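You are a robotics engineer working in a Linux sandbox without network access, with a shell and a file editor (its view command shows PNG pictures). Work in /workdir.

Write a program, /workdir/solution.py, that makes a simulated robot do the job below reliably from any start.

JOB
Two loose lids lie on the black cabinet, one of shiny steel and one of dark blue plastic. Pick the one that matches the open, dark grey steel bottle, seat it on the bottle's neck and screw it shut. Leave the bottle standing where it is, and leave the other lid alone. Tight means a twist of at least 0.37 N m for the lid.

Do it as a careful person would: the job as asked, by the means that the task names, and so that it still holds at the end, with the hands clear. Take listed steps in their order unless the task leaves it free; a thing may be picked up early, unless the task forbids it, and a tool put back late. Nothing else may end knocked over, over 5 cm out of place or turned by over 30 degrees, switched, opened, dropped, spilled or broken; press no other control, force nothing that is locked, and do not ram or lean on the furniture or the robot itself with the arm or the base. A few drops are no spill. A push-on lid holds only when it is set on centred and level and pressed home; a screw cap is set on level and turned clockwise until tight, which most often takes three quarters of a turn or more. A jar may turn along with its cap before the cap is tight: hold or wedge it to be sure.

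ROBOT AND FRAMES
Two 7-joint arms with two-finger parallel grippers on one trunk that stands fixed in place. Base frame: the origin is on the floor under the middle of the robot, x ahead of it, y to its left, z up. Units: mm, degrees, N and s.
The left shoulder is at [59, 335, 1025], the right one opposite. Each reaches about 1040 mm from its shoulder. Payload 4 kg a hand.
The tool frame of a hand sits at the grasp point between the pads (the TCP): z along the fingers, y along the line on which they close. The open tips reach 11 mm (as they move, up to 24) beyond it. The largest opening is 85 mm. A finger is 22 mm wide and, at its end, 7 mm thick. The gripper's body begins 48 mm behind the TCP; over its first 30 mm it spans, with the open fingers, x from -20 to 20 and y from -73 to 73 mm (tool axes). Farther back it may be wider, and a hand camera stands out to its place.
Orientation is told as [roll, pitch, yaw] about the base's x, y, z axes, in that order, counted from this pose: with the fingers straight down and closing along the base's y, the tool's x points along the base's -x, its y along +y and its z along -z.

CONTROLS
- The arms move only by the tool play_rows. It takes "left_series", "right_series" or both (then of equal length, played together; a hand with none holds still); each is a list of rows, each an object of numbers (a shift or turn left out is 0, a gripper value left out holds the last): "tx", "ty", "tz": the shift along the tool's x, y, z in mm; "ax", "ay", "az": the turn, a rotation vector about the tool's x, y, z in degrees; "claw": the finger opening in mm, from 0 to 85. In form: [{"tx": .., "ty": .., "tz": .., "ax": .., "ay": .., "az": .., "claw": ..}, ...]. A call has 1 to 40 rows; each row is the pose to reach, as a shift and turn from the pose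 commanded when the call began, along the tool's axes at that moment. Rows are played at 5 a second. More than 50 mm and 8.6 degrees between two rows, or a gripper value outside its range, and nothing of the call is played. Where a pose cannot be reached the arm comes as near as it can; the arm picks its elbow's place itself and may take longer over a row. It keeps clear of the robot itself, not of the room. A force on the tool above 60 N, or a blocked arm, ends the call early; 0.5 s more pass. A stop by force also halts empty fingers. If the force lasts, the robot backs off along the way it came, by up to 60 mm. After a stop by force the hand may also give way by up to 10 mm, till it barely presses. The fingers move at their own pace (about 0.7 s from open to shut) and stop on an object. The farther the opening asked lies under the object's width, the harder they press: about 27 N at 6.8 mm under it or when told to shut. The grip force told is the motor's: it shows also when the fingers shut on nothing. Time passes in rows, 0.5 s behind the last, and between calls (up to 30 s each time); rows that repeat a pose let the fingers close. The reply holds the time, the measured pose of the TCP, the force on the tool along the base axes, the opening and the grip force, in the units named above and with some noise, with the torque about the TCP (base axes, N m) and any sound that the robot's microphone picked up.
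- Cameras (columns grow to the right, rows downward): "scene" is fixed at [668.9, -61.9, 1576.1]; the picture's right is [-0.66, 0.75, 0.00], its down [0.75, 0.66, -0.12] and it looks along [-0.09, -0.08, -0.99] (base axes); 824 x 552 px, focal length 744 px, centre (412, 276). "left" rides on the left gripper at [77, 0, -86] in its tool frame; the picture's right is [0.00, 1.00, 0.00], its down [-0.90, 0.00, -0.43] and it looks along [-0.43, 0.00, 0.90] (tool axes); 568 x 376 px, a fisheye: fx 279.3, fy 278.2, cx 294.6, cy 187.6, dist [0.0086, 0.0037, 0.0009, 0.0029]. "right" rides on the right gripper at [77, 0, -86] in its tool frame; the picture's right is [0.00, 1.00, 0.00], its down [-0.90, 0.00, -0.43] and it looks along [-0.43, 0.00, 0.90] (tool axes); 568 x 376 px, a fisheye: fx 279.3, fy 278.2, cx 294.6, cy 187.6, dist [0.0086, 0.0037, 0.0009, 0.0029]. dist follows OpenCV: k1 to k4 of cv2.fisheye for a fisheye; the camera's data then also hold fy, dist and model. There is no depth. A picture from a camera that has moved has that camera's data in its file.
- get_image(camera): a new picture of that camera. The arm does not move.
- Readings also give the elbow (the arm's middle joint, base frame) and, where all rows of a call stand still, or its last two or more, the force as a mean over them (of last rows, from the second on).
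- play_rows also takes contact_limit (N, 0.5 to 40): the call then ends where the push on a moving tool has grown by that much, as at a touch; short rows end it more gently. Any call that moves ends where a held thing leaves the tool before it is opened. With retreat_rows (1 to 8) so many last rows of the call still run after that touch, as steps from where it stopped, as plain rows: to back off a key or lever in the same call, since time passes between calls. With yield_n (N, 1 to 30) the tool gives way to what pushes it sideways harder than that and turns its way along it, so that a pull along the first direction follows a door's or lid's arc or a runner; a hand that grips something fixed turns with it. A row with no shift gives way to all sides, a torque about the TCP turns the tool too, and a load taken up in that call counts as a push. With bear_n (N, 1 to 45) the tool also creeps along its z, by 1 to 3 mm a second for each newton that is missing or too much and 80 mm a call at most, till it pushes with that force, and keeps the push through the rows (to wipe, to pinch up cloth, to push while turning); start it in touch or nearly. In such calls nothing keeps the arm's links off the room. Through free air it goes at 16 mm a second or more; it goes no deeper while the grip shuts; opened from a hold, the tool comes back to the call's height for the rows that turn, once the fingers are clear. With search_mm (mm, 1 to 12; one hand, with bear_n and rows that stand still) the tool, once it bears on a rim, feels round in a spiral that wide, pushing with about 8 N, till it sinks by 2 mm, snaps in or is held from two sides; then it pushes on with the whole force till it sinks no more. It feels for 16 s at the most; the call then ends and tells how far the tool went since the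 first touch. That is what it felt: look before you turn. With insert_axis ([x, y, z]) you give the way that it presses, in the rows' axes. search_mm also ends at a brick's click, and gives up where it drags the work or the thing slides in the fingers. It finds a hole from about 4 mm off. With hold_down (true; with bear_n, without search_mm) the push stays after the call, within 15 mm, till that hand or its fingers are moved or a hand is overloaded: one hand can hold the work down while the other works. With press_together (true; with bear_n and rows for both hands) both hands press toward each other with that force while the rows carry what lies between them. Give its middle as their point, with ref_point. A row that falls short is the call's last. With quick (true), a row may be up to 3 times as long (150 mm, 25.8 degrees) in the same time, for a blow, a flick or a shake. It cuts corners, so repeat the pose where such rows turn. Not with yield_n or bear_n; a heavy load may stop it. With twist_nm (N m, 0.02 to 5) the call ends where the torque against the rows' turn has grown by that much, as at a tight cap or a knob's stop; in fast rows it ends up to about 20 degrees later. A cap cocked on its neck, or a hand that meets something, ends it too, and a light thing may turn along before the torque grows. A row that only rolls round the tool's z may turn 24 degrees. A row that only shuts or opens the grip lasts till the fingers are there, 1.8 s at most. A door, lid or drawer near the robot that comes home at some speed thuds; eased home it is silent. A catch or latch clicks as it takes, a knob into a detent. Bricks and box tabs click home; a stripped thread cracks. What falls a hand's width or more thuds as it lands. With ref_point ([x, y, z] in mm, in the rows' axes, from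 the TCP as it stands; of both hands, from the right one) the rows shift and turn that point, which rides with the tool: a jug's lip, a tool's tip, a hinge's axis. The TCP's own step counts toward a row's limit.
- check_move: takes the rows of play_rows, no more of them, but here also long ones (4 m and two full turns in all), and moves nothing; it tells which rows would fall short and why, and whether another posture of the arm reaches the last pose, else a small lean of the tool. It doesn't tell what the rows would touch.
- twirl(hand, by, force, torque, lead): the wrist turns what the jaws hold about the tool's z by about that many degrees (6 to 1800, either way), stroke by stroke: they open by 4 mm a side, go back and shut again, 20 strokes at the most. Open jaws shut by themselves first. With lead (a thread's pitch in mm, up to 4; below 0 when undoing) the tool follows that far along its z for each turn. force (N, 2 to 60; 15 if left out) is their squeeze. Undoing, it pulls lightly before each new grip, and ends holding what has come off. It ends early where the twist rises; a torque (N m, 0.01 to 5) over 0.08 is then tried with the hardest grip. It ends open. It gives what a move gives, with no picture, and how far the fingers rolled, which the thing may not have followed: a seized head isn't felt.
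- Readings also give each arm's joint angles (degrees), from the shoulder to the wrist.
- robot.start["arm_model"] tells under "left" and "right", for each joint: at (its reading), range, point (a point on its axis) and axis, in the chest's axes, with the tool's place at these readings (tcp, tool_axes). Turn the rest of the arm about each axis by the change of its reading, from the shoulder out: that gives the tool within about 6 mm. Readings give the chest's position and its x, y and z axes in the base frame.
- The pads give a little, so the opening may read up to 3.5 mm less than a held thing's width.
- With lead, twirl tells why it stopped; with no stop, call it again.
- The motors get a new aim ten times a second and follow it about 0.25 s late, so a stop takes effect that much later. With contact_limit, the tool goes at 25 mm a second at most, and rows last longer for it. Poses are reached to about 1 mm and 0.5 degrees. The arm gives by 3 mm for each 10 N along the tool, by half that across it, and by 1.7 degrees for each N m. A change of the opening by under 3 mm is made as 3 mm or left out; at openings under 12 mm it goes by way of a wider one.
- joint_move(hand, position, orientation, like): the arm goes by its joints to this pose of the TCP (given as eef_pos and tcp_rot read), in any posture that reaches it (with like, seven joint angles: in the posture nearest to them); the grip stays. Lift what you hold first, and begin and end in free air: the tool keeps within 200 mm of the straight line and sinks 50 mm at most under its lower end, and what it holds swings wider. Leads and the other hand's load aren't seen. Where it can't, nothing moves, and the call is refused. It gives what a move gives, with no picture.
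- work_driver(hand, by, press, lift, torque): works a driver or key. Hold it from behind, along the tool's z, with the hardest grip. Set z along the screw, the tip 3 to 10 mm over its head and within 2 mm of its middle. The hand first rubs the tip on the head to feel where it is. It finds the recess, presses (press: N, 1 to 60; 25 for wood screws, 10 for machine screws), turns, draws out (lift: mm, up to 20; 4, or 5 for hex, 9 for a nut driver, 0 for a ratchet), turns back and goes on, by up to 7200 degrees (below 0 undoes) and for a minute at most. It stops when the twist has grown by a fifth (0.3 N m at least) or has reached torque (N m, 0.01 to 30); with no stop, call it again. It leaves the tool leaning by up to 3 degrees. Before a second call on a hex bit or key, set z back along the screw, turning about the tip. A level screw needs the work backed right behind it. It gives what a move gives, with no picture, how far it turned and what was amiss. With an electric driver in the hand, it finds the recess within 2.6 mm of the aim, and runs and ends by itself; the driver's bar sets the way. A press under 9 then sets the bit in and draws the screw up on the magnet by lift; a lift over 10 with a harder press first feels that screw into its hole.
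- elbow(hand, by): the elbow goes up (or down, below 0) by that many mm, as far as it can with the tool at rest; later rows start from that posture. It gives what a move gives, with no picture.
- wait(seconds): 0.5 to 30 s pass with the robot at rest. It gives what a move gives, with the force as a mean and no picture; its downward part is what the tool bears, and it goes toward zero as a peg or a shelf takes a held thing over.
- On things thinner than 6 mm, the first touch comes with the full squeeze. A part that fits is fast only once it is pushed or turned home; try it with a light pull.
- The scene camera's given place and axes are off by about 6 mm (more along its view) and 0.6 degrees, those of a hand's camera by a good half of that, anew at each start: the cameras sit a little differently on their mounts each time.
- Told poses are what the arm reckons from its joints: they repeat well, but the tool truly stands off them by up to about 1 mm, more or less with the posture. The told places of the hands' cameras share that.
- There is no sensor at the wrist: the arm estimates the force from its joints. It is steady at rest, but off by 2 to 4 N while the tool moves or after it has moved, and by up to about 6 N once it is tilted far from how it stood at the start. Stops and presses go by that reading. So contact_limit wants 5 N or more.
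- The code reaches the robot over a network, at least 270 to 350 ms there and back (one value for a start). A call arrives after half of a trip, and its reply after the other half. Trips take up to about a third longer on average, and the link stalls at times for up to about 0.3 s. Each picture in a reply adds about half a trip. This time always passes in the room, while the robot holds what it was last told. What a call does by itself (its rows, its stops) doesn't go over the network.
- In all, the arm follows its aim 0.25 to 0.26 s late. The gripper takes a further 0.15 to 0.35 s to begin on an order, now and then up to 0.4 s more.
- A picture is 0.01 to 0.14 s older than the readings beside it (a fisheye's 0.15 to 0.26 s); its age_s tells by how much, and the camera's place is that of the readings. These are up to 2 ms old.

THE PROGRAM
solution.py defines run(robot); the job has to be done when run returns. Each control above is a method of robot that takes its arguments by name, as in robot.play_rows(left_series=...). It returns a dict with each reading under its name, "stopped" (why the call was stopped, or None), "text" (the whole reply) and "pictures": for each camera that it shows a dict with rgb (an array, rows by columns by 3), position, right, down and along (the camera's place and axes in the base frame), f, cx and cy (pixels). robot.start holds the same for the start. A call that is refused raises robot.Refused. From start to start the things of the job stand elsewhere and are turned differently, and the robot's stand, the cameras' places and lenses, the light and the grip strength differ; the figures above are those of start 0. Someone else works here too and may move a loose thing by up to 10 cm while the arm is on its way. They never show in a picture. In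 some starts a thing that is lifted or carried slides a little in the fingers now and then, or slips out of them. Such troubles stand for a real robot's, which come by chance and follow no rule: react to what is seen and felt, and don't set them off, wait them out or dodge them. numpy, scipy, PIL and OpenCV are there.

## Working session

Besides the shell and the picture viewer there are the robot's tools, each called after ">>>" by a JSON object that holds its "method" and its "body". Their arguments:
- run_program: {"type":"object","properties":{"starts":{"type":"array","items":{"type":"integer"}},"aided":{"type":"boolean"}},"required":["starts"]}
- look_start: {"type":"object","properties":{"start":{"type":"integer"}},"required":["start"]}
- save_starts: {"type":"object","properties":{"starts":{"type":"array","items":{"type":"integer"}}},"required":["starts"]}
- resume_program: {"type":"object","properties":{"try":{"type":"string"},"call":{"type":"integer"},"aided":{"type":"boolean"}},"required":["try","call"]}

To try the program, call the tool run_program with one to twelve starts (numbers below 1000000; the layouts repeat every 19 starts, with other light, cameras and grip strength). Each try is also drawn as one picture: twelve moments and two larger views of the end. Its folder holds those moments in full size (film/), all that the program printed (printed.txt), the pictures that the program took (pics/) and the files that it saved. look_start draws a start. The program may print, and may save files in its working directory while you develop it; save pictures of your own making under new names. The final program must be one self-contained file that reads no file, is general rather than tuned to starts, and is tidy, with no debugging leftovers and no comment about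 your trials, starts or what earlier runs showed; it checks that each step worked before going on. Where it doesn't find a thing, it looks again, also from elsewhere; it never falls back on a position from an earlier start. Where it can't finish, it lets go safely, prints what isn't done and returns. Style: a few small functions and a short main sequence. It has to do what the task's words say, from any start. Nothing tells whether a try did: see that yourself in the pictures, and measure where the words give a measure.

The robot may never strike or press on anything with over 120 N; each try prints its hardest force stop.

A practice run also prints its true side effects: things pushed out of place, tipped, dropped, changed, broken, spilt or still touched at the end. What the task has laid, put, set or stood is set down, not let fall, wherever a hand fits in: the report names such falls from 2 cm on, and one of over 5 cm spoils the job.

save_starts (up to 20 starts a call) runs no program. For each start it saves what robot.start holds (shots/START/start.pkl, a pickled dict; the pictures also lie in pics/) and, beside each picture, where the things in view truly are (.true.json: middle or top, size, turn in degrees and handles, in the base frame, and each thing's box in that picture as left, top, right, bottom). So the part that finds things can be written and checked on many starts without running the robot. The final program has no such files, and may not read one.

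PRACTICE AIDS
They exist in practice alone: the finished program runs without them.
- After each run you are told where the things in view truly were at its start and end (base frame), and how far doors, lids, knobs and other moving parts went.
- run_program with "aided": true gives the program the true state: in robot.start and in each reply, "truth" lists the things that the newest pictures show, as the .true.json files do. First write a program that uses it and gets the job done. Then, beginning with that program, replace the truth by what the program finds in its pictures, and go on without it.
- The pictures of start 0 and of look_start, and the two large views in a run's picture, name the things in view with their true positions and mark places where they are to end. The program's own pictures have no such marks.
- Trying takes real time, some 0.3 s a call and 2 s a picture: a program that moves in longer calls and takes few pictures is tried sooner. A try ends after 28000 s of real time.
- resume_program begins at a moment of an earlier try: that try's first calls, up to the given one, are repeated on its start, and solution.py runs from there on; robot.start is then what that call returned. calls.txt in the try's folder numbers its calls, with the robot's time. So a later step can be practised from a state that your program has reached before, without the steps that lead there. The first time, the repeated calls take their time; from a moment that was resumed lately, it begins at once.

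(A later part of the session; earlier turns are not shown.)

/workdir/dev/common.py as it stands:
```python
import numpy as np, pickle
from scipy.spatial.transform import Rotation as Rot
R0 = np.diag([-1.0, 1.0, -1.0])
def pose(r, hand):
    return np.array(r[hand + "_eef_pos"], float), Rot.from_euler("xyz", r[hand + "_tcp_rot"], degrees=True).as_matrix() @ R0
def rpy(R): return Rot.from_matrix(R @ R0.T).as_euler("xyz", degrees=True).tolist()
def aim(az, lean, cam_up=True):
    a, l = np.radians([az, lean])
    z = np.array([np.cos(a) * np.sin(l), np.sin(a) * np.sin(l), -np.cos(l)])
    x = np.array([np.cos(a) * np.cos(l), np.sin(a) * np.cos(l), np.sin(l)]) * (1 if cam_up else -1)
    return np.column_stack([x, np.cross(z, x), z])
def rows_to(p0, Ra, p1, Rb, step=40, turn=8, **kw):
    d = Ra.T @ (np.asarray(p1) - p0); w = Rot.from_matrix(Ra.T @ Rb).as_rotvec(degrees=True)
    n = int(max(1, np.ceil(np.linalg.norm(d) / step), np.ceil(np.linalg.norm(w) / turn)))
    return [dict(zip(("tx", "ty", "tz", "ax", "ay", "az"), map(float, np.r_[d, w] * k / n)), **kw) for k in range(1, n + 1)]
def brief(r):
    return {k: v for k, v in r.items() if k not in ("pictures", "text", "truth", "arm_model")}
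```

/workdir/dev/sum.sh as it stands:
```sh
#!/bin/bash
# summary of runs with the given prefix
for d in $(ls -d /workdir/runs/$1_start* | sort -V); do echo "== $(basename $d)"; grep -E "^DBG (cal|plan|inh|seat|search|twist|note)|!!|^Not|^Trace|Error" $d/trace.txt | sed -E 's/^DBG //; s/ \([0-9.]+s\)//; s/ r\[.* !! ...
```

>>> {"method": "run_program", "body": {"starts": [0,2,3,5,6,7], "aided": true}}

```text
start 0: the program ran to its end; ended at 188 s after 91 calls; force stops 0; side effects: none; picture: runs/017_start0/film.png
truly, at the start (base frame, mm): steel bottle middle [731.0, -56.0, 701.0], turned -174.0 degrees; leather camera bag flap middle [598.0, 223.0, 784.0], turned to 41.8 degrees (shut 0.0, open 120.0); filament printer power switch middle [520.0, -449.0, 741.0], turned to -0.0 degrees (shut 0.0, open 36.0); filament printer home button middle [498.0, -483.0, 737.0], slid to -0.0 (shut 0.0, open 2.0); leather camera bag middle [598.0, 223.0, 655.0], turned -43.0 degrees; lid middle [792.0, 170.0, 741.0], turned -45.0 degrees; filament printer load button middle [476.0, -505.0, 737.0], slid to -0.0 (shut 0.0, open 2.0); camera bag strap middle [525.0, 154.0, 604.0]; filament printer unload button middle [454.0, -527.0, 737.0], slid to -0.0 (shut 0.0, open 2.0); print head middle [716.0, -573.0, 990.0], slid to 0.0 (shut 0.0, open 240.0); printer second feed tube middle [636.0, -615.0, 1096.0]; filament printer file button middle [432.0, -549.0, 737.0], slid to -0.0 (shut 0.0, open 2.0); printer feed tube middle [646.0, -619.0, 1125.0]; air conditioner louver middle [945.0, 280.0, 1055.0], slid to 0.0 (shut 0.0, open 30.0); filament printer print button middle [410.0, -571.0, 737.0], slid to -0.0 (shut 0.0, open 2.0)
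truly, at the end (base frame, mm): steel bottle middle [731.0, -55.0, 701.0], turned -173.0 degrees; lid middle [731.0, -55.0, 812.0], turned 37.0 degrees; spray bottle trigger middle [869.0, -296.0, 800.0], turned to -0.0 degrees (shut 0.0, open 20.0); lid middle [792.0, 170.0, 741.0], turned -45.0 degrees; leather camera bag flap middle [598.0, 223.0, 784.0], turned to 41.8 degrees (shut 0.0, open 120.0); spray bottle middle [842.0, -283.0, 712.0], turned 155.0 degrees; lid middle [788.0, -131.0, 586.0], turned -45.0 degrees; air conditioner louver middle [945.0, 280.0, 1055.0], slid to 0.0 (shut 0.0, open 30.0); rubbing alcohol bottle middle [792.0, 170.0, 663.0], turned -45.0 degrees; grease tub middle [898.0, -77.0, 605.0], turned -45.0 degrees; small glass jar middle [921.0, 56.0, 634.0], turned -45.0 degrees; air conditioner warmer button middle [1074.0, 166.0, 921.0], slid to -0.0 (shut 0.0, open 2.0); leather camera bag middle [598.0, 223.0, 655.0], turned -43.0 degrees; filament spool middle [989.0, -338.0, 790.0], turned -172.0 degrees; camera bag strap middle [525.0, 154.0, 604.0]; air conditioner cooler button middle [1074.0, 166.0, 887.0], slid to -0.0 (shut 0.0, open 2.0)
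truly, parts that move: leather camera bag flap turns from 0 (shut) to 120 (open) degrees: 41.8 at the start, 41.8 to 41.8 on the way, 41.8 at the end; filament printer power switch turns from 0 (shut) to 36 (open) degrees: -0 at the start, -0 to -0 on the way, -0 at the end; filament printer home button slides from 0 (shut) to 2 (open) mm: -0 at the start, -0 to -0 on the way, -0 at the end; filament printer load button slides from 0 (shut) to 2 (open) mm: -0 at the start, -0 to -0 on the way, -0 at the end; filament printer unload button slides from 0 (shut) to 2 (open) mm: -0 at the start, -0 to -0 on the way, -0 at the end; print head slides from 0 (shut) to 240 (open) mm: 0 at the start, 0 to 0 on the way, 0 at the end; filament printer file button slides from 0 (shut) to 2 (open) mm: -0 at the start, -0 to -0 on the way, -0 at the end; air conditioner louver slides from 0 (shut) to 30 (open) mm: 0 at the start, 0 to 0 on the way, 0 at the end
Done: the lid is screwed tight.

start 2: the program ran to its end; ended at 187 s after 91 calls; force stops 0; side effects: none; picture: runs/017_start2/film.png
truly, at the start (base frame, mm): steel bottle middle [772.0, 5.0, 701.0], turned -109.0 degrees; leather camera bag flap middle [598.0, 223.0, 784.0], turned to 41.8 degrees (shut 0.0, open 120.0); filament printer power switch middle [520.0, -449.0, 741.0], turned to -0.0 degrees (shut 0.0, open 36.0); leather camera bag middle [598.0, 223.0, 655.0], turned -43.0 degrees; filament printer home button middle [498.0, -483.0, 737.0], slid to -0.0 (shut 0.0, open 2.0); lid middle [792.0, 170.0, 741.0], turned -45.0 degrees; earbud middle [539.0, 578.0, 779.0], turned -73.0 degrees; spray bottle trigger middle [869.0, -296.0, 800.0], turned to -0.0 degrees (shut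 0.0, open 20.0); filament printer load button middle [476.0, -505.0, 737.0], slid to -0.0 (shut 0.0, open 2.0); earbud middle [511.0, 605.0, 779.0], turned -59.0 degrees; print head middle [716.0, -573.0, 990.0], slid to 0.0 (shut 0.0, open 240.0); filament printer unload button middle [454.0, -527.0, 737.0], slid to -0.0 (shut 0.0, open 2.0); camera bag strap middle [525.0, 154.0, 604.0]; spray bottle middle [842.0, -283.0, 712.0], turned 155.0 degrees; lid middle [631.0, -51.0, 594.0], turned -45.0 degrees; filament printer file button middle [432.0, -549.0, 737.0], slid to -0.0 (shut 0.0, open 2.0)
truly, at the end (base frame, mm): steel bottle middle [772.0, 5.0, 701.0], turned -108.0 degrees; lid middle [772.0, 5.0, 812.0], turned 56.0 degrees; lid middle [792.0, 170.0, 741.0], turned -45.0 degrees; leather camera bag flap middle [598.0, 223.0, 784.0], turned to 41.8 degrees (shut 0.0, open 120.0); air conditioner louver middle [945.0, 280.0, 1055.0], slid to 0.0 (shut 0.0, open 30.0); spray bottle trigger middle [869.0, -296.0, 800.0], turned to -0.0 degrees (shut 0.0, open 20.0); rubbing alcohol bottle middle [792.0, 170.0, 663.0], turned -45.0 degrees; air conditioner warmer button middle [1074.0, 166.0, 921.0], slid to -0.0 (shut 0.0, open 2.0); air conditioner cooler button middle [1074.0, 166.0, 887.0], slid to -0.0 (shut 0.0, open 2.0); spray bottle middle [842.0, -283.0, 712.0], turned 155.0 degrees; lid middle [786.0, -178.0, 586.0], turned -45.0 degrees; small glass jar middle [921.0, 56.0, 634.0], turned -45.0 degrees; grease tub middle [898.0, -77.0, 605.0], turned -45.0 degrees; air conditioner mode button middle [1074.0, 166.0, 853.0], slid to -0.0 (shut 0.0, open 2.0); glass of soil middle [1090.0, 70.0, 818.0], turned -45.0 degrees; leather camera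 bag middle [598.0, 223.0, 655.0], turned -43.0 degrees
truly, parts that move: leather camera bag flap turns from 0 (shut) to 120 (open) degrees: 41.8 at the start, 41.8 to 41.8 on the way, 41.8 at the end; filament printer power switch turns from 0 (shut) to 36 (open) degrees: -0 at the start, -0 to -0 on the way, -0 at the end; filament printer home button slides from 0 (shut) to 2 (open) mm: -0 at the start, -0 to -0 on the way, -0 at the end; spray bottle trigger turns from 0 (shut) to 20 (open) degrees: -0 at the start, -0 to -0 on the way, -0 at the end; filament printer load button slides from 0 (shut) to 2 (open) mm: -0 at the start, -0 to -0 on the way, -0 at the end; print head slides from 0 (shut) to 240 (open) mm: 0 at the start, 0 to 0 on the way, 0 at the end; filament printer unload button slides from 0 (shut) to 2 (open) mm: -0 at the start, -0 to -0 on the way, -0 at the end; filament printer file button slides from 0 (shut) to 2 (open) mm: -0 at the start, -0 to -0 on the way, -0 at the end
Done: the lid is screwed tight.

start 3: the program ran to its end; ended at 194 s after 91 calls; force stops 0; side effects: none; picture: runs/017_start3/film.png
truly, at the start (base frame, mm): steel bottle middle [791.0, 17.0, 701.0], turned -150.0 degrees; leather camera bag flap middle [598.0, 223.0, 784.0], turned to 41.8 degrees (shut 0.0, open 120.0); filament printer power switch middle [520.0, -449.0, 741.0], turned to -0.0 degrees (shut 0.0, open 36.0); filament printer home button middle [498.0, -483.0, 737.0], slid to -0.0 (shut 0.0, open 2.0); filament printer load button middle [476.0, -505.0, 737.0], slid to -0.0 (shut 0.0, open 2.0); lid middle [638.0, 2.0, 594.0], turned -45.0 degrees; filament printer unload button middle [454.0, -527.0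, 737.0], slid to -0.0 (shut 0.0, open 2.0)
truly, at the end (base frame, mm): steel bottle middle [789.0, 18.0, 701.0], turned -165.0 degrees; lid middle [789.0, 18.0, 812.0], turned 26.0 degrees; lid middle [792.0, 170.0, 741.0], turned -45.0 degrees; air conditioner louver middle [945.0, 280.0, 1055.0], slid to 0.0 (shut 0.0, open 30.0); leather camera bag flap middle [598.0, 223.0, 784.0], turned to 41.8 degrees (shut 0.0, open 120.0); spray bottle trigger middle [869.0, -296.0, 800.0], turned to -0.0 degrees (shut 0.0, open 20.0); air conditioner warmer button middle [1074.0, 166.0, 921.0], slid to -0.0 (shut 0.0, open 2.0); rubbing alcohol bottle middle [792.0, 170.0, 663.0], turned -45.0 degrees; air conditioner cooler button middle [1074.0, 166.0, 887.0], slid to -0.0 (shut 0.0, open 2.0); lid middle [793.0, -126.0, 586.0], turned -45.0 degrees; small glass jar middle [921.0, 56.0, 634.0], turned -45.0 degrees; air conditioner mode button middle [1074.0, 166.0, 853.0], slid to -0.0 (shut 0.0, open 2.0); grease tub middle [898.0, -77.0, 605.0], turned -45.0 degrees; spray bottle middle [842.0, -283.0, 712.0], turned 155.0 degrees; glass of soil middle [1090.0, 70.0, 818.0], turned -45.0 degrees; air conditioner power button middle [1074.0, 166.0, 819.0], slid to -0.0 (shut 0.0, open 2.0)
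truly, parts that move: leather camera bag flap turns from 0 (shut) to 120 (open) degrees: 41.8 at the start, 41.8 to 41.8 on the way, 41.8 at the end; filament printer power switch turns from 0 (shut) to 36 (open) degrees: -0 at the start, -0 to -0 on the way, -0 at the end; filament printer home button slides from 0 (shut) to 2 (open) mm: -0 at the start, -0 to -0 on the way, -0 at the end; filament printer load button slides from 0 (shut) to 2 (open) mm: -0 at the start, -0 to -0 on the way, -0 at the end; filament printer unload button slides from 0 (shut) to 2 (open) mm: -0 at the start, -0 to -0 on the way, -0 at the end; filament printer file button slides from 0 (shut) to 2 (open) mm: -0 at the start, -0 to -0 on the way, -0 at the end; filament printer print button slides from 0 (shut) to 2 (open) mm: -0 at the start, -0 to -0 on the way, -0 at the end; print head slides from 0 (shut) to 240 (open) mm: 0 at the start, 0 to 0 on the way, 0 at the end
Done: the lid is screwed tight.

start 5: the program ran to its end; ended at 186 s after 91 calls; force stops 0; side effects: none; picture: runs/017_start5/film.png
truly, at the start (base frame, mm): steel bottle middle [796.0, -175.0, 701.0], turned 128.0 degrees; leather camera bag flap middle [598.0, 223.0, 784.0], turned to 41.8 degrees (shut 0.0, open 120.0); filament printer power switch middle [520.0, -449.0, 741.0], turned to -0.0 degrees (shut 0.0, open 36.0); leather camera bag middle [598.0, 223.0, 655.0], turned -43.0 degrees; filament printer home button middle [498.0, -483.0, 737.0], slid to -0.0 (shut 0.0, open 2.0); lid middle [792.0, 170.0, 741.0], turned -45.0 degrees; filament printer load button middle [476.0, -505.0, 737.0], slid to -0.0 (shut 0.0, open 2.0); camera bag strap middle [525.0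, 154.0, 604.0]; filament printer unload button middle [454.0, -527.0, 737.0], slid to -0.0 (shut 0.0, open 2.0); printer second feed tube middle [636.0, -615.0, 1096.0]; filament printer file button middle [432.0, -549.0, 737.0], slid to -0.0 (shut 0.0, open 2.0); filament printer print button middle [410.0, -571.0, 737.0], slid to -0.0 (shut 0.0, open 2.0); lid middle [673.0, 37.0, 594.0], turned -45.0 degrees; rubbing alcohol bottle middle [792.0, 170.0, 663.0], turned -45.0 degrees; build plate middle [548.0, -618.0, 784.0], turned -135.0 degrees; filament printer stop button middle [388.0, -593.0, 737.0], slid to -0.0 (shut 0.0, open 2.0)
truly, at the end (base frame, mm): steel bottle middle [796.0, -174.0, 701.0], turned 125.0 degrees; lid middle [796.0, -174.0, 812.0], turned 13.0 degrees; spray bottle middle [842.0, -283.0, 712.0], turned 155.0 degrees; filament spool middle [989.0, -338.0, 790.0], turned -172.0 degrees; lid middle [792.0, 170.0, 741.0], turned -45.0 degrees; lid middle [829.0, -90.0, 586.0], turned -45.0 degrees; grease tub middle [898.0, -77.0, 605.0], turned -45.0 degrees; small glass jar middle [921.0, 56.0, 634.0], turned -45.0 degrees; small glass jar middle [965.0, 11.0, 634.0], turned -45.0 degrees; leather camera bag flap middle [598.0, 223.0, 784.0], turned to 41.8 degrees (shut 0.0, open 120.0); wall hook middle [966.0, -148.0, 587.0], turned -45.0 degrees; print head middle [716.0, -573.0, 990.0], slid to 0.0 (shut 0.0, open 240.0); rubbing alcohol bottle middle [792.0, 170.0, 663.0], turned -45.0 degrees; small glass jar middle [1008.0, -31.0, 634.0], turned -45.0 degrees; lint roller middle [1047.0, -99.0, 683.0], turned -45.0 degrees; glass of soil middle [1090.0, 70.0, 818.0], turned -45.0 degrees
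truly, parts that move: leather camera bag flap turns from 0 (shut) to 120 (open) degrees: 41.8 at the start, 41.8 to 41.8 on the way, 41.8 at the end; filament printer power switch turns from 0 (shut) to 36 (open) degrees: -0 at the start, -0 to -0 on the way, -0 at the end; filament printer home button slides from 0 (shut) to 2 (open) mm: -0 at the start, -0 to -0 on the way, -0 at the end; filament printer load button slides from 0 (shut) to 2 (open) mm: -0 at the start, -0 to -0 on the way, -0 at the end; filament printer unload button slides from 0 (shut) to 2 (open) mm: -0 at the start, -0 to -0 on the way, -0 at the end; filament printer file button slides from 0 (shut) to 2 (open) mm: -0 at the start, -0 to -0 on the way, -0 at the end; filament printer print button slides from 0 (shut) to 2 (open) mm: -0 at the start, -0 to -0 on the way, -0 at the end; filament printer stop button slides from 0 (shut) to 2 (open) mm: -0 at the start, -0 to -0 on the way, -0 at the end
Done: the lid is screwed tight.

start 6: the program ran to its end; ended at 109 s after 61 calls; force stops 0; side effects: flask/cap on the floor; picture: runs/017_start6/film.png
truly, at the start (base frame, mm): steel bottle middle [814.0, 89.0, 701.0], turned 95.0 degrees; leather camera bag flap middle [598.0, 294.0, 784.0], turned to 41.8 degrees (shut 0.0, open 120.0); leather camera bag middle [598.0, 294.0, 655.0], turned -43.0 degrees; filament printer power switch middle [520.0, -378.0, 741.0], turned to -0.0 degrees (shut 0.0, open 36.0); camera bag strap middle [525.0, 224.0, 604.0]; lid middle [792.0, 241.0, 741.0], turned -45.0 degrees; earbud middle [538.0, 649.0, 779.0], turned -73.0 degrees
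truly, at the end (base frame, mm): steel bottle middle [814.0, 89.0, 701.0], turned 95.0 degrees; printer second feed tube middle [635.0, -545.0, 1096.0]; filament printer power switch middle [520.0, -378.0, 741.0], turned to -0.0 degrees (shut 0.0, open 36.0); filament printer load button middle [476.0, -435.0, 737.0], slid to -0.0 (shut 0.0, open 2.0); filament printer home button middle [498.0, -413.0, 737.0], slid to -0.0 (shut 0.0, open 2.0); filament printer unload button middle [454.0, -457.0, 737.0], slid to -0.0 (shut 0.0, open 2.0); filament printer file button middle [432.0, -478.0, 737.0], slid to -0.0 (shut 0.0, open 2.0); filament printer print button middle [410.0, -500.0, 737.0], slid to -0.0 (shut 0.0, open 2.0); print head middle [716.0, -502.0, 990.0], slid to 0.0 (shut 0.0, open 240.0); filament printer stop button middle [388.0, -522.0, 737.0], slid to -0.0 (shut 0.0, open 2.0); build plate middle [548.0, -547.0, 784.0], turned -135.0 degrees; heated bed middle [555.0, -555.0, 777.0], slid to 0.0 (shut 0.0, open 170.0); leather camera bag flap middle [598.0, 294.0, 784.0], turned to 41.8 degrees (shut 0.0, open 120.0); printer gantry middle [627.0, -665.0, 993.0], slid to 0.1 (shut 0.0, open 139.0)
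truly, parts that move: leather camera bag flap turns from 0 (shut) to 120 (open) degrees: 41.8 at the start, 41.8 to 41.8 on the way, 41.8 at the end; filament printer power switch turns from 0 (shut) to 36 (open) degrees: -0 at the start, -0 to -0 on the way, -0 at the end; filament printer load button slides from 0 (shut) to 2 (open) mm: -0 at the start, -0 to -0 on the way, -0 at the end; filament printer home button slides from 0 (shut) to 2 (open) mm: -0 at the start, -0 to -0 on the way, -0 at the end; filament printer unload button slides from 0 (shut) to 2 (open) mm: -0 at the start, -0 to -0 on the way, -0 at the end; filament printer file button slides from 0 (shut) to 2 (open) mm: -0 at the start, -0 to -0 on the way, -0 at the end; filament printer print button slides from 0 (shut) to 2 (open) mm: -0 at the start, -0 to -0 on the way, -0 at the end; print head slides from 0 (shut) to 240 (open) mm: 0 at the start, 0 to 0 on the way, 0 at the end
Not done, the bottle is not shut tight: the steel lid is not to be seen.

start 7: the program ran to its end; ended at 214 s after 103 calls; force stops 0; side effects: none; picture: runs/017_start7/film.png
truly, at the start (base frame, mm): steel bottle middle [746.0, -30.0, 701.0], turned 119.0 degrees; leather camera bag flap middle [598.0, 223.0, 784.0], turned to 41.8 degrees (shut 0.0, open 120.0); filament printer power switch middle [520.0, -449.0, 741.0], turned to -0.0 degrees (shut 0.0, open 36.0); leather camera bag middle [598.0, 223.0, 655.0], turned -43.0 degrees; filament printer home button middle [498.0, -483.0, 737.0], slid to -0.0 (shut 0.0, open 2.0); filament printer load button middle [476.0, -505.0, 737.0], slid to -0.0 (shut 0.0, open 2.0); printer second feed tube middle [636.0, -615.0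, 1096.0]; print head middle [716.0, -573.0, 990.0], slid to 0.0 (shut 0.0, open 240.0); lid middle [792.0, 170.0, 741.0], turned -45.0 degrees; earbud middle [539.0, 578.0, 779.0], turned -73.0 degrees; camera bag strap middle [525.0, 154.0, 604.0]; printer feed tube middle [646.0, -619.0, 1125.0]; filament printer unload button middle [454.0, -527.0, 737.0], slid to -0.0 (shut 0.0, open 2.0); earbud middle [511.0, 605.0, 779.0], turned -59.0 degrees; filament printer file button middle [432.0, -549.0, 737.0], slid to -0.0 (shut 0.0, open 2.0); printer print head cable middle [669.0, -629.0, 1130.0]
truly, at the end (base frame, mm): steel bottle middle [745.0, -29.0, 701.0], turned 103.0 degrees; lid middle [745.0, -29.0, 812.0], turned -11.0 degrees; lid middle [792.0, 170.0, 741.0], turned -45.0 degrees; spray bottle trigger middle [869.0, -296.0, 800.0], turned to -0.0 degrees (shut 0.0, open 20.0); leather camera bag flap middle [598.0, 223.0, 784.0], turned to 41.8 degrees (shut 0.0, open 120.0); spray bottle middle [842.0, -283.0, 712.0], turned 155.0 degrees; air conditioner louver middle [945.0, 280.0, 1055.0], slid to 0.0 (shut 0.0, open 30.0); lid middle [815.0, -104.0, 586.0], turned -45.0 degrees; rubbing alcohol bottle middle [792.0, 170.0, 663.0], turned -45.0 degrees; grease tub middle [898.0, -77.0, 605.0], turned -45.0 degrees; air conditioner warmer button middle [1074.0, 166.0, 921.0], slid to -0.0 (shut 0.0, open 2.0); small glass jar middle [921.0, 56.0, 634.0], turned -45.0 degrees; leather camera bag middle [598.0, 223.0, 655.0], turned -43.0 degrees; air conditioner cooler button middle [1074.0, 166.0, 887.0], slid to -0.0 (shut 0.0, open 2.0); small glass jar middle [965.0, 11.0, 634.0], turned -45.0 degrees; camera bag strap middle [525.0, 154.0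, 604.0]
truly, parts that move: leather camera bag flap turns from 0 (shut) to 120 (open) degrees: 41.8 at the start, 41.8 to 41.8 on the way, 41.8 at the end; filament printer power switch turns from 0 (shut) to 36 (open) degrees: -0 at the start, -0 to -0 on the way, -0 at the end; filament printer home button slides from 0 (shut) to 2 (open) mm: -0 at the start, -0 to -0 on the way, -0 at the end; filament printer load button slides from 0 (shut) to 2 (open) mm: -0 at the start, -0 to -0 on the way, -0 at the end; print head slides from 0 (shut) to 240 (open) mm: 0 at the start, 0 to 0 on the way, 0 at the end; filament printer unload button slides from 0 (shut) to 2 (open) mm: -0 at the start, -0 to -0 on the way, -0 at the end; filament printer file button slides from 0 (shut) to 2 (open) mm: -0 at the start, -0 to -0 on the way, -0 at the end; filament printer print button slides from 0 (shut) to 2 (open) mm: -0 at the start, -0 to -0 on the way, -0 at the end
Done: the lid is screwed tight.
```

```bash
cd /workdir && bash dev/sum.sh 017 220; sed -n 20,70p runs/017_start6/trace.txt | cut -c1-260
```

```text
== 017_start0
calibrate [11, 8] [-2.19 0.92 4.61 -0.13 0.18 -0.16]
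plan_pick lid[631.9 -2.3 608. ] neck[730.6 -54. 823. ] heading -20 lean 30
inhand [0.3 1.1 0.1] 18.61 0.79
seat [ 0.1 -0.1 -0. ]
plan_hold top[730.6 -54.7 830. ] heading 28
twists [ 0.06 -0.22 0.03 -0.08 0.44 0.42] lean 20
== 017_start2
calibrate [11, 8] [ 0.89 -0.73 -6.84 0.39 0.59 0.04]
plan_pick lid[630.5 -49.8 608. ] neck[772.4 5.6 823. ] heading -34 lean 30
inhand [0.2 1.2 0.1] 18.61 0.78
seat [-0.2 -0.2 0.2]
plan_hold top[771.4 4.4 830. ] heading 30
twists [-0.06 0.06 0.1 0.02 0.94 1. ] lean 21
 87 180s rise/move l p[766.4, 11.5, 1018.8] !! ['left hand out of reach, approached as far as the arm can: row 3 (row 3: joint 4 at its end (1 is at the shoulder); short by 12.0 mm and 0.0 degrees)']
== 017_start3
calibrate [11, 8] [-2.05 -4.39 -2.1 -0.12 0.23 -0.16]
plan_pick lid[637.3 2.9 608. ] neck[791. 17.2 823. ] heading -20 lean 31
inhand [-0.3 0.3 0.1] 18.61 0.81
seat [ 0.6 0.3 -0.2]
plan_hold top[790.6 18.6 830. ] heading 31
twists [0.01 0.03 0.04 0.03 0.66 0.59] lean 24
== 017_start5
calibrate [10, 8] [ 0.61 -0.95 -4.44 -0.03 -0.04 -0.06]
plan_pick lid[672.2 38.4 608. ] neck[ 795.4 -174. 823. ] heading 41 lean 30
inhand [ 0.5 -1.1 0.3] 18.64 0.79
seat [-0.1 -0.2 0.4]
plan_hold top[ 795.5 -172.6 830. ] heading -40
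twists [0.1 0. 0.01 0.04 0.6 0.73] lean 20
== 017_start6
calibrate [11, 7] [ 2.72 1.06 -7.02 -0.14 0.39 -0.16]
plan_pick lid[641.7 11.7 608. ] neck[814.6 91.2 823. ] heading -29 lean 30
 40 81s bring_lid/pick_lid/move l p[607.3, 30.8, 859.3] !! ['heard: thud', 'stopped in row 12 (left hand): the held thing left the tool; the commanded pose is now the measured one']
 41 82s bring_lid/seat_lid/rise/move l p[607.0, 30.9, 895.4] !! ['heard: thud, thud, thud']
inhand [ 3.7 0.7 -25.5] 15.36 0.12
Not done, the bottle is not shut tight: the steel lid is not to be seen.
== 017_start7
calibrate [11, 8] [-1.64 -0.77 4.98 -0.02 -0.16 0.03]
plan_pick lid[657.3 23. 608. ] neck[743.6 -30.8 823. ] heading 12 lean 30
inhand [-0.8 -0.5 -0.9] 18.45 0.82
 45 86s bring_lid/seat_lid/lower_lid/move l p[737.7, -26.5, 852.8] !! ["stopped in row 7 (left hand): the force on the tool changed by as much as was asked; the commanded pose now lies on the row's line, as far along as 
seat [ 1.4 -0.6 20.4]
inhand [ 0.3 -1. -0.9] 18.45 0.82
 51 96s bring_lid/seat_lid/lower_lid/move l p[736.0, -24.5, 852.1] !! ["stopped in row 7 (left hand): the force on the tool changed by as much as was asked; the commanded pose now lies on the row's line, as far along as 
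seat [ 0.4 0.6 19.6]
inhand [-0. -0.5 -0.9] 18.45 0.85
seat [-0.4 -0.2 -1. ]
plan_hold top[743.7 -29.6 830. ] heading 29
twists [0.1 0.03 0.07 0.09 0.42 0.56] lean 20
   20 survey/view/look pic8 ste[814, 89, 701]y95t0 lid[641, 9, 594]y-45t0
   21 33s survey/view/move l p[675.0, -4.3, 962.7] r[0.1, 19.9, 151.2] F[-2.3, -0.4, 0.2] g85.2/0.0 q[24, 44, -10, 60, 9, 56, -4]
   22 survey/view/look pic9 ste[814, 89, 701]y95t0 lid[641, 9, 594]y-45t0
   23 36s survey/locate/view/move l p[720.2, 116.9, 953.1] r[0.1, 20.0, 161.8] F[-0.8, -1.0, -1.3] g85.2/0.1 q[14, 43, -8, 63, 7, 54, -4]
   24 survey/locate/view/look pic10 ste[814, 89, 701]y95t0
   25 39s survey/view/move l p[764.3, 128.0, 903.7] r[0.4, 22.1, 121.8] F[0.2, -1.3, 0.9] g85.2/0.0 q[0, 58, -26, 47, 6, 62, 45]
   26 survey/view/look pic11 ste[814, 89, 701]y95t0
   27 43s survey/view/move l p[749.3, 81.2, 905.1] r[-0.2, 21.9, -158.6] F[-0.7, -2.0, 0.5] g85.2/0.1 q[31, 55, 13, 48, 6, 62, -49]
   28 survey/view/look pic12 ste[814, 89, 701]y95t0 lid[641, 9, 594]y-45t0
DBG calibrate [11, 7] [ 2.72  1.06 -7.02 -0.14  0.39 -0.16] (0.2s)
DBG relief 2170 (4.6s)
   29 52s bring_lid/pick_lid/locate/rise/move l p[748.7, 81.2, 930.5] r[-0.2, 21.9, -158.6] F[-3.0, -1.5, 1.7] g85.2/0.0 q[31, 54, 13, 46, 6, 65, -48]
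   30 54s bring_lid/pick_lid/locate/view/move l p[723.9, 109.2, 952.8] r[-0.2, 19.9, 161.2] F[0.4, -2.0, -1.4] g85.2/0.1 q[16, 44, -5, 62, 5, 54, -2]
   31 bring_lid/pick_lid/locate/view/look pic13 ste[814, 89, 701]y95t0
   32 56s bring_lid/pick_lid/locate/view/move l p[546.5, 46.3, 952.9] r[-0.1, 20.2, 149.4] F[-0.5, -0.3, 0.1] g85.2/0.1 q[24, 27, -9, 94, 7, 40, -5]
   33 bring_lid/pick_lid/locate/view/look pic14 ste[814, 89, 701]y95t0 lid[641, 9, 594]y-45t0
DBG plan_pick lid[641.7  11.7 608. ] neck[814.6  91.2 823. ] heading -29 lean 30 (0.2s)
   34 59s bring_lid/pick_lid/grip l p[547.1, 46.5, 952.2] r[0.1, 20.0, 149.5] F[-1.0, -1.0, -0.7] g54.2/0.0 q[24, 27, -9, 94, 6, 40, -5]
   35 60s bring_lid/pick_lid/approach/move l p[607.8, 30.8, 929.9] r[0.1, 29.6, 150.9] F[-1.7, -2.6, 2.1] g54.2/0.0 q[24, 32, -7, 95, 8, 24, -6]
   36 72s bring_lid/pick_lid/approach/move l p[607.4, 30.8, 661.4] r[0.0, 29.7, 150.8] F[-2.5, -1.1, 0.4] g54.2/0.0 q[29, 61, 2, 100, 8, -11, -8]
   37 bring_lid/pick_lid/look pic15 ste[814, 89, 701]y95t0 lid[641, 9, 594]y-45t0
   38 76s bring_lid/pick_lid/move l p[634.4, 15.8, 610.0] r[0.0, 29.8, 150.8] F[-0.7, -1.2, 0.3] g54.2/0.1 q[29, 69, 1, 91, 8, -10, -8]
   39 78s bring_lid/pick_lid/grip l p[634.1, 16.0, 610.0] r[0.0, 29.8, 150.8] F[-0.8, -1.1, 0.3] g37.5/41.9 q[29, 69, 1, 91, 8, -10, -8]
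   40 81s bring_lid/pick_lid/move l p[607.3, 30.8, 859.3] r[-0.1, 30.1, 150.8] F[-1.7, 0.0, -0.2] g0.0/30.1 q[26, 38, -4, 100, 8, 13, -6] !! ['heard: thud', 'stopped in row 12 (left hand): the held thing left the tool; the commanded pose is now the measured on
   41 82s bring_lid/seat_lid/rise/move l p[607.0, 30.9, 895.4] r[0.0, 30.0, 150.9] F[-1.4, -1.7, 0.5] g0.0/29.7 q[25, 34, -5, 98, 8, 18, -6] !! ['heard: thud, thud, thud']
   42 84s bring_lid/seat_lid/move l p[740.0, 115.0, 894.7] r[-0.1, 29.9, 161.8] F[-0.6, -0.2, 1.4] g0.0/30.0 q[15, 44, -4, 78, 5, 28, -3]
   43 bring_lid/seat_lid/look pic16 ste[814, 89, 701]y95t0
DBG inhand [  3.7   0.7 -25.5] 15.36 0.12
   44 86s bring_lid/put_back/let_go/grip l p[739.6, 115.0, 894.5] r[-0.2, 30.0, 161.7] F[-1.0, -0.2, 1.3] g54.2/0.1 q[15, 44, -4, 78, 5, 28, -3]
   45 88s bring_lid/put_back/let_go/rise/move l p[739.3, 115.1, 929.0] r[-0.2, 30.0, 161.7] F[-1.7, -1.4, 2.2] g54.2/0.1 q[15, 42, -5, 76, 5, 33, -3]
   46 90s bring_lid/pick_lid/locate/view/move l p[724.3, 105.4, 953.6] r[-0.2, 19.9, 160.6] F[0.5, -2.4, -0.5] g54.2/0.2 q[16, 44, -5, 61, 5, 55, -2]
   47 bring_lid/pick_lid/locate/view/look pic17 ste[814, 89, 701]y95t0
   48 92s bring_lid/pick_lid/locate/view/move l p[554.6, 34.4, 952.8] r[-0.1, 20.1, 148.7] F[-1.9, -0.5, 0.8] g54.2/0.0 q[25, 28, -9, 91, 7, 41, -5]
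   49 bring_lid/pick_lid/locate/view/look pic18 ste[814, 89, 701]y95t0
   50 95s bring_lid/pick_lid/locate/view/move l p[513.9, 119.3, 952.6] r[0.0, 20.1, 154.2] F[-0.9, -0.3, 1.0] g54.2/0.1 q[18, 19, -8, 106, 4, 35, -3]
   51 bring_lid/pick_lid/locate/view/look pic19 ste[814, 89, 701]y95t0
   52 98s bring_lid/pick_lid/locate/view/move l p[519.2, -50.0, 953.7] r[0.0, 19.9, 139.8] F[-0.9, -2.3, -1.1] g54.2/0.0 q[32, 31, -11, 87, 9, 43, -6]
   53 bring_lid/pick_lid/locate/view/look pic20 ste[814, 89, 701]y95t0
   54 101s bring_lid/pick_lid/locate/view/move l p[633.3, 30.6, 952.6] r[-0.3, 20.0, 151.8] F[-1.4, -0.1, 1.0] g54.2/0.1 q[23, 37, -8, 76, 7, 48, -4]
   55 bring_lid/pick_lid/locate/view/look pic21 ste[814, 89, 701]y95t0
   56 104s bring_lid/pick_lid/locate/view/move l p[438.9, 38.4, 952.5] r[0.1, 20.0, 141.8] F[0.4, -0.4, -0.4] g54.2/0.0 q[27, 17, -13, 109, 7, 34, -5]
   57 bring_lid/pick_lid/locate/view/look pic22 ste[814, 89, 701]y95t0
Not done, the bottle is not shut tight: the steel lid is not to be seen.
   58 106s let_go/grip l p[438.8, 38.3, 952.4] r[0.1, 19.9, 141.8] F[0.3, -0.4, -0.4] g54.2/0.1 q[27, 17, -13, 109, 7, 34, -5]
   59 107s rise/move l p[438.4, 38.0, 1029.6] r[0.1, 20.0, 141.8] F[-1.6, 1.7, -1.5] g54.2/0.0 q[26, 12, -14, 100, 4, 48, -3]
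   60 108s let_go/grip r p[400.3, -340.1, 1059.8] r[0.3, 0.0, 0.0] F[0.1, 0.0, -0.4] g85.2/0.1 q[-52, 10, -58, 98, 9, 77, 172]
   61 look pic23 ste[814, 89, 701]y95t0
```

View /workdir/runs/017_start6/film.png

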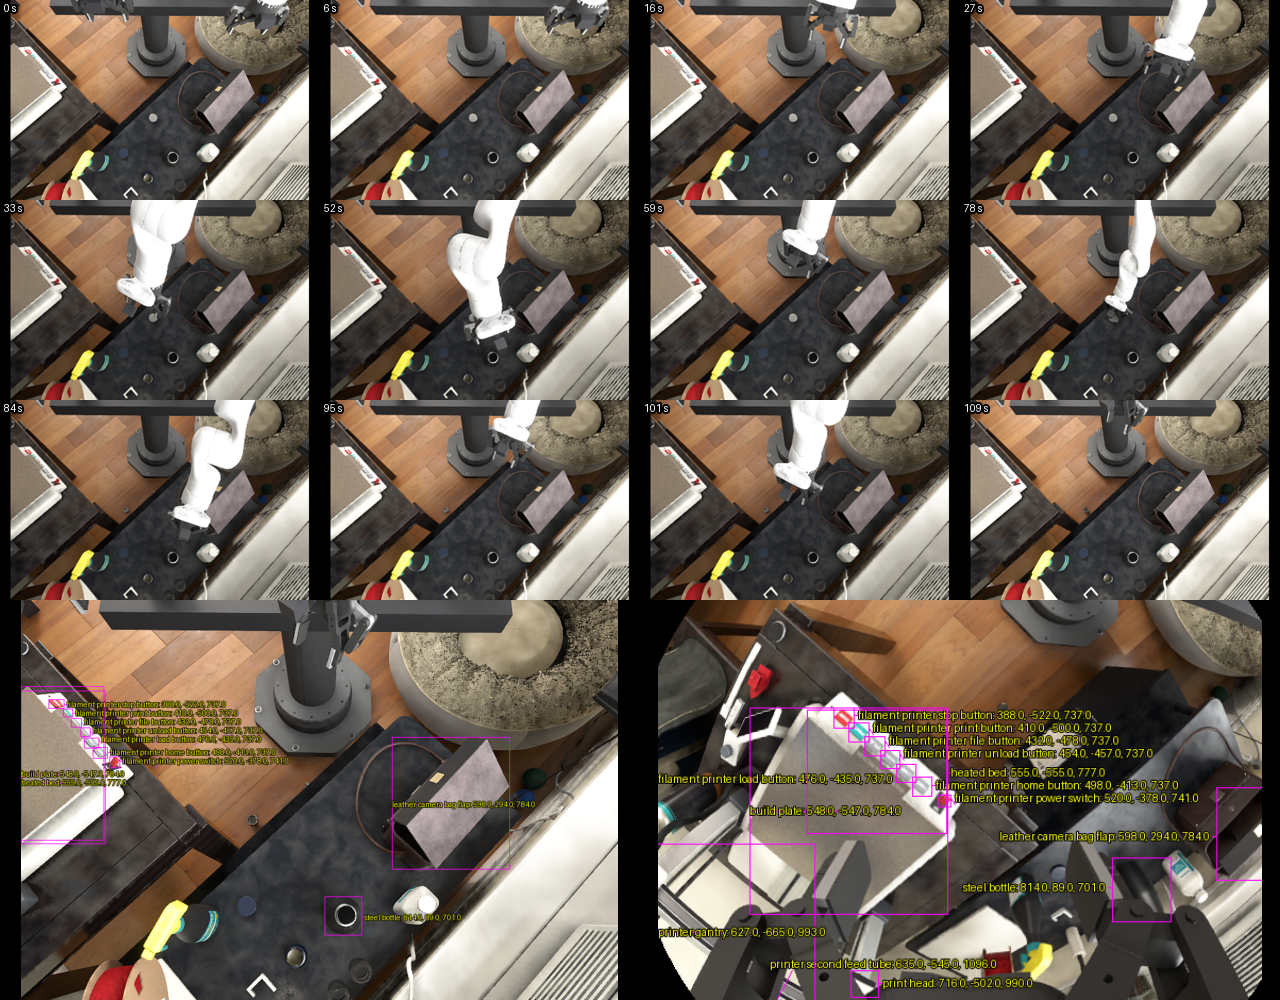

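```bash
cd /workdir && cat dev/exp_slip.py; cat dev/room.py | head -50; cat dev/kin.py | head -60; cat runs/016_start1/printed.txt | cut -c1-200 | head -40; python3 -c "import mujoco" 
```

```text
def _run(robot):
    arm = Arm(robot, "right"); arm.mount = np.array([-0.23, -1.24, -2.11, 0.01, -0.51, 0.01])
    lid = np.array([650, 14, 608.])
    for lean, claw in VARIANTS:
        R = aim(31, lean); p = lid_grasp(lid, R)
        arm.grip(54); arm.move((p * (1, 1, 0) + 900 * UP, R)); arm.move((p + 40 * UP, R)); arm.move((p, R), step=8, contact_limit=10)
        arm.grip(claw)
        ok = arm.move((p + 320 * UP, R), step=25)
        if ok:
            arm.look(); arm.move((p + 320 * UP + (60, -100, 0), R), step=25); arm.move((p + 320 * UP, R), step=25); arm.look()
            arm.move((p + 30 * UP, R), step=25); arm.move((p, R), step=5, contact_limit=6); arm.grip(54); arm.rise()
        robot.wait(seconds=1)
        t = [t for t in robot.get_image(camera='right')['truth'] if t.get('size') == [38, 38, 28]]
        print(lean, claw, ok, [(a['centre'], a['tilt']) for a in t])
        if not t or t[0]['tilt'] > 10: break
        lid = np.r_[t[0]['centre'][:2], 608.]
import sys; sys.path.insert(0,'/workdir/dev')
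from common import *; from lay import *
LIDS={0:(632,-4),1:(649,14),2:(631,-51),3:(638,2),4:(668,38),5:(673,37),6:(638,13),7:(660,25),8:(628,-8),9:(687,49),10:(640,-60),11:(667,-17),12:(559,-9),13:(631,-6),14:(642,-62),15:(684,51),16:(676,37),17:(602,-20),18:(667,30)}
def grid(xs,ys,zs): return np.array([(x,y,z) for x in xs for y in ys for z in zs],float)
def handpts(gap):
    h=gap/2; tip=11+ (85-gap)*0.28; k=63+10*gap/85
    P=[grid((-11,11),(-h-7,h+7),np.linspace(-16,tip,4))]
    for t in np.linspace(0,1,4): P.append(grid((-14,14),(-(h+18+(k-h-18)*t),h+18+(k-h-18)*t),[-20-28*t]))
    P.append(grid((-20,20),np.linspace(-k,k,7),(-48,-63,-78)))
    a=np.linspace(0,2*np.pi,12,endpoint=False)
    for z in range(-90,-360,-20): r=38 if z>-150 else 47; P.append(np.c_[r*np.cos(a),r*np.sin(a),np.full(12,z)])
    P.append(grid((55,77,100),(-22,0,22),(-80,-100,-120)))
    P.append(grid((50,70,88),(-47,-20,20,47),(-160,-195)))
    return np.vstack(P)
def box(P,c,size,yaw,z0,z1):
    u=np.array([np.cos(np.radians(yaw)),np.sin(np.radians(yaw))]); d=P[:,:2]-c
    q=np.c_[abs(d@u)-size[0]/2,abs(d@[-u[1],u[0]])-size[1]/2,abs(P[:,2]-(z0+z1)/2)-(z1-z0)/2]
    return (np.linalg.norm(np.maximum(q,0),axis=1)+np.minimum(q.max(1),0)).min()
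S=np.array([(690,143,690),(689,100,662),(650,67,615),(579,47,585),(511,56,584),(444,96,584)],float)
STRAP=np.vstack([np.linspace(a,b,8) for a,b in zip(S,S[1:])])
def clear(P,sh,bottle=None):
    Q=P-np.r_[sh,0]
    d={'bag':min(box(Q,(598,223),(238,134),-43,580,735),box(Q,(598-20,223-21),(241,100),-43,735,826)),
       'strap':np.linalg.norm(Q[:,None]-STRAP,axis=2).min()-4,
       'table':box(Q,(648,-275-424),(600,600),45,0,722),
       'spray':min(box(Q,(842,-283),(98,60),155,580,760),box(Q,(865,-295),(115,32),155,760,845)),
       'alc':box(Q,(792,170),(68,54),-45,580,749)}
    if bottle is not None:
        r=np.interp(P[:,2],[580,700,792,823],[36,36,19,16]); d['bottle']=np.hypot(np.maximum(np.linalg.norm(P[:,:2]-bottle,axis=1)-r,-50),np.maximum(P[:,2]-823,0)).min()
        d['bottle']=min(d['bottle'],(np.linalg.norm(P[:,:2]-bottle,axis=1)-r)[P[:,2]<823].min())
    k=min(d,key=d.get); return d[k],k
def holdclear(b,sh,az,lean=62,z=706):
    R=aim(az,lean,False); H=handpts(85)@R.T; c=np.r_[b,z]
    path=[c-t*R[:,2] for t in (0,30,60,90)]+[c-90*R[:,2]+[0,0,h] for h in (40,80)]
    return clear(np.vstack([H+p for p in path]),sh)
def pickclear(l,b,sh,az,lean=38):
    R=aim(az,lean); H=handpts(56)@R.T; c=np.r_[l,594]-18*R[:,2]
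    return clear(np.vstack([H+c+[0,0,h] for h in range(0,240,30)]),sh,b)
if __name__=='__main__':
    A=range(-50,91,10)
    print('hold'.ljust(22),*[f'{a:4d}' for a in A])
    for s in range(19):
        b=bottle(s); print(f'{s:2d} {b[0]:4.0f} {b[1]:4.0f} L{np.degrees(np.arctan2(b[1]-335,b[0]-59)):3.0f} R{np.degrees(np.arctan2(b[1]+335,b[0]-59)):3.0f} ',*[f'{c:3.0f}{k[0]}' for c,k in (holdclear(b,shift(s),a) for a in A)])
    A=range(-40,101,10)
    print('pick'.ljust(10),*[f'{a:5d}' for a in A])
    for s in range(19):
        b=bottle(s); l=np.array(LIDS[s]); print(f'{s:2d} d={np.linalg.norm(b-l):4.0f} ',*[f'{c:3.0f}{k[:2]}' for c,k in (pickclear(l,b,shift(s),a) for a in A)])
import sys; sys.path.insert(0,'/workdir/dev')
from common import *; from lay import *
from scipy.optimize import least_squares
M=load(0)['arm_model']; CH=np.array([0,0,1024.8])
def fk(hand,q,pts=False):
    m=M[hand]; R=np.eye(3); t=np.zeros(3); P=[]
    for a,p,d in zip(m['axis'],m['point'],np.asarray(q)-m['at']):
        P.append(R@p+t+CH)
        Q=Rot.from_rotvec(np.array(a)/np.linalg.norm(a)*d,degrees=True).as_matrix()
        t=t+R@(p-Q@p); R=R@Q
    out=(R@m['tcp']+t+CH, R@np.array(m['tool_axes']).T)
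    return (*out,np.array(P)) if pts else out
def ik(hand,p,R,q0,w=0.02):
    lim=np.array(M[hand]['range'])
    def res(q):
        a,B=fk(hand,q); return np.r_[a-p,Rot.from_matrix(B@R.T).as_rotvec()*300,w*(q-q0)]
    s=least_squares(res,np.clip(q0,lim[:,0]+6,lim[:,1]-6),bounds=(lim[:,0]+5,lim[:,1]-5))
    return s.x,np.linalg.norm(s.fun[:6])
if __name__=='__main__':
    np.set_printoptions(precision=0,suppress=True,linewidth=200)
    for hand,b,az in [('left',(731,-56),-28),('left',(731,-56),-45),('left',(796,-175),-35),('left',(668,-79),-35),('right',(777,130),60),('right',(651,91),60),('right',(832,24),45),('right',(746,-30),45)]:
        for q0 in ([0,45,-30,110,30,-60,150],[0,45,30,110,-30,-60,-150],[0,45,-30,110,-30,-60,-150],[0,45,30,110,30,-60,150]):
            q,e=ik(hand,np.r_[b,740],aim(az,68,False),np.array(q0,float))
            print(hand,b,az,q,round(e,1),fk(hand,q,True)[2][3])
0 35 True [([650.0, 14.0, 594.0], 0)]
0 35 True []
```

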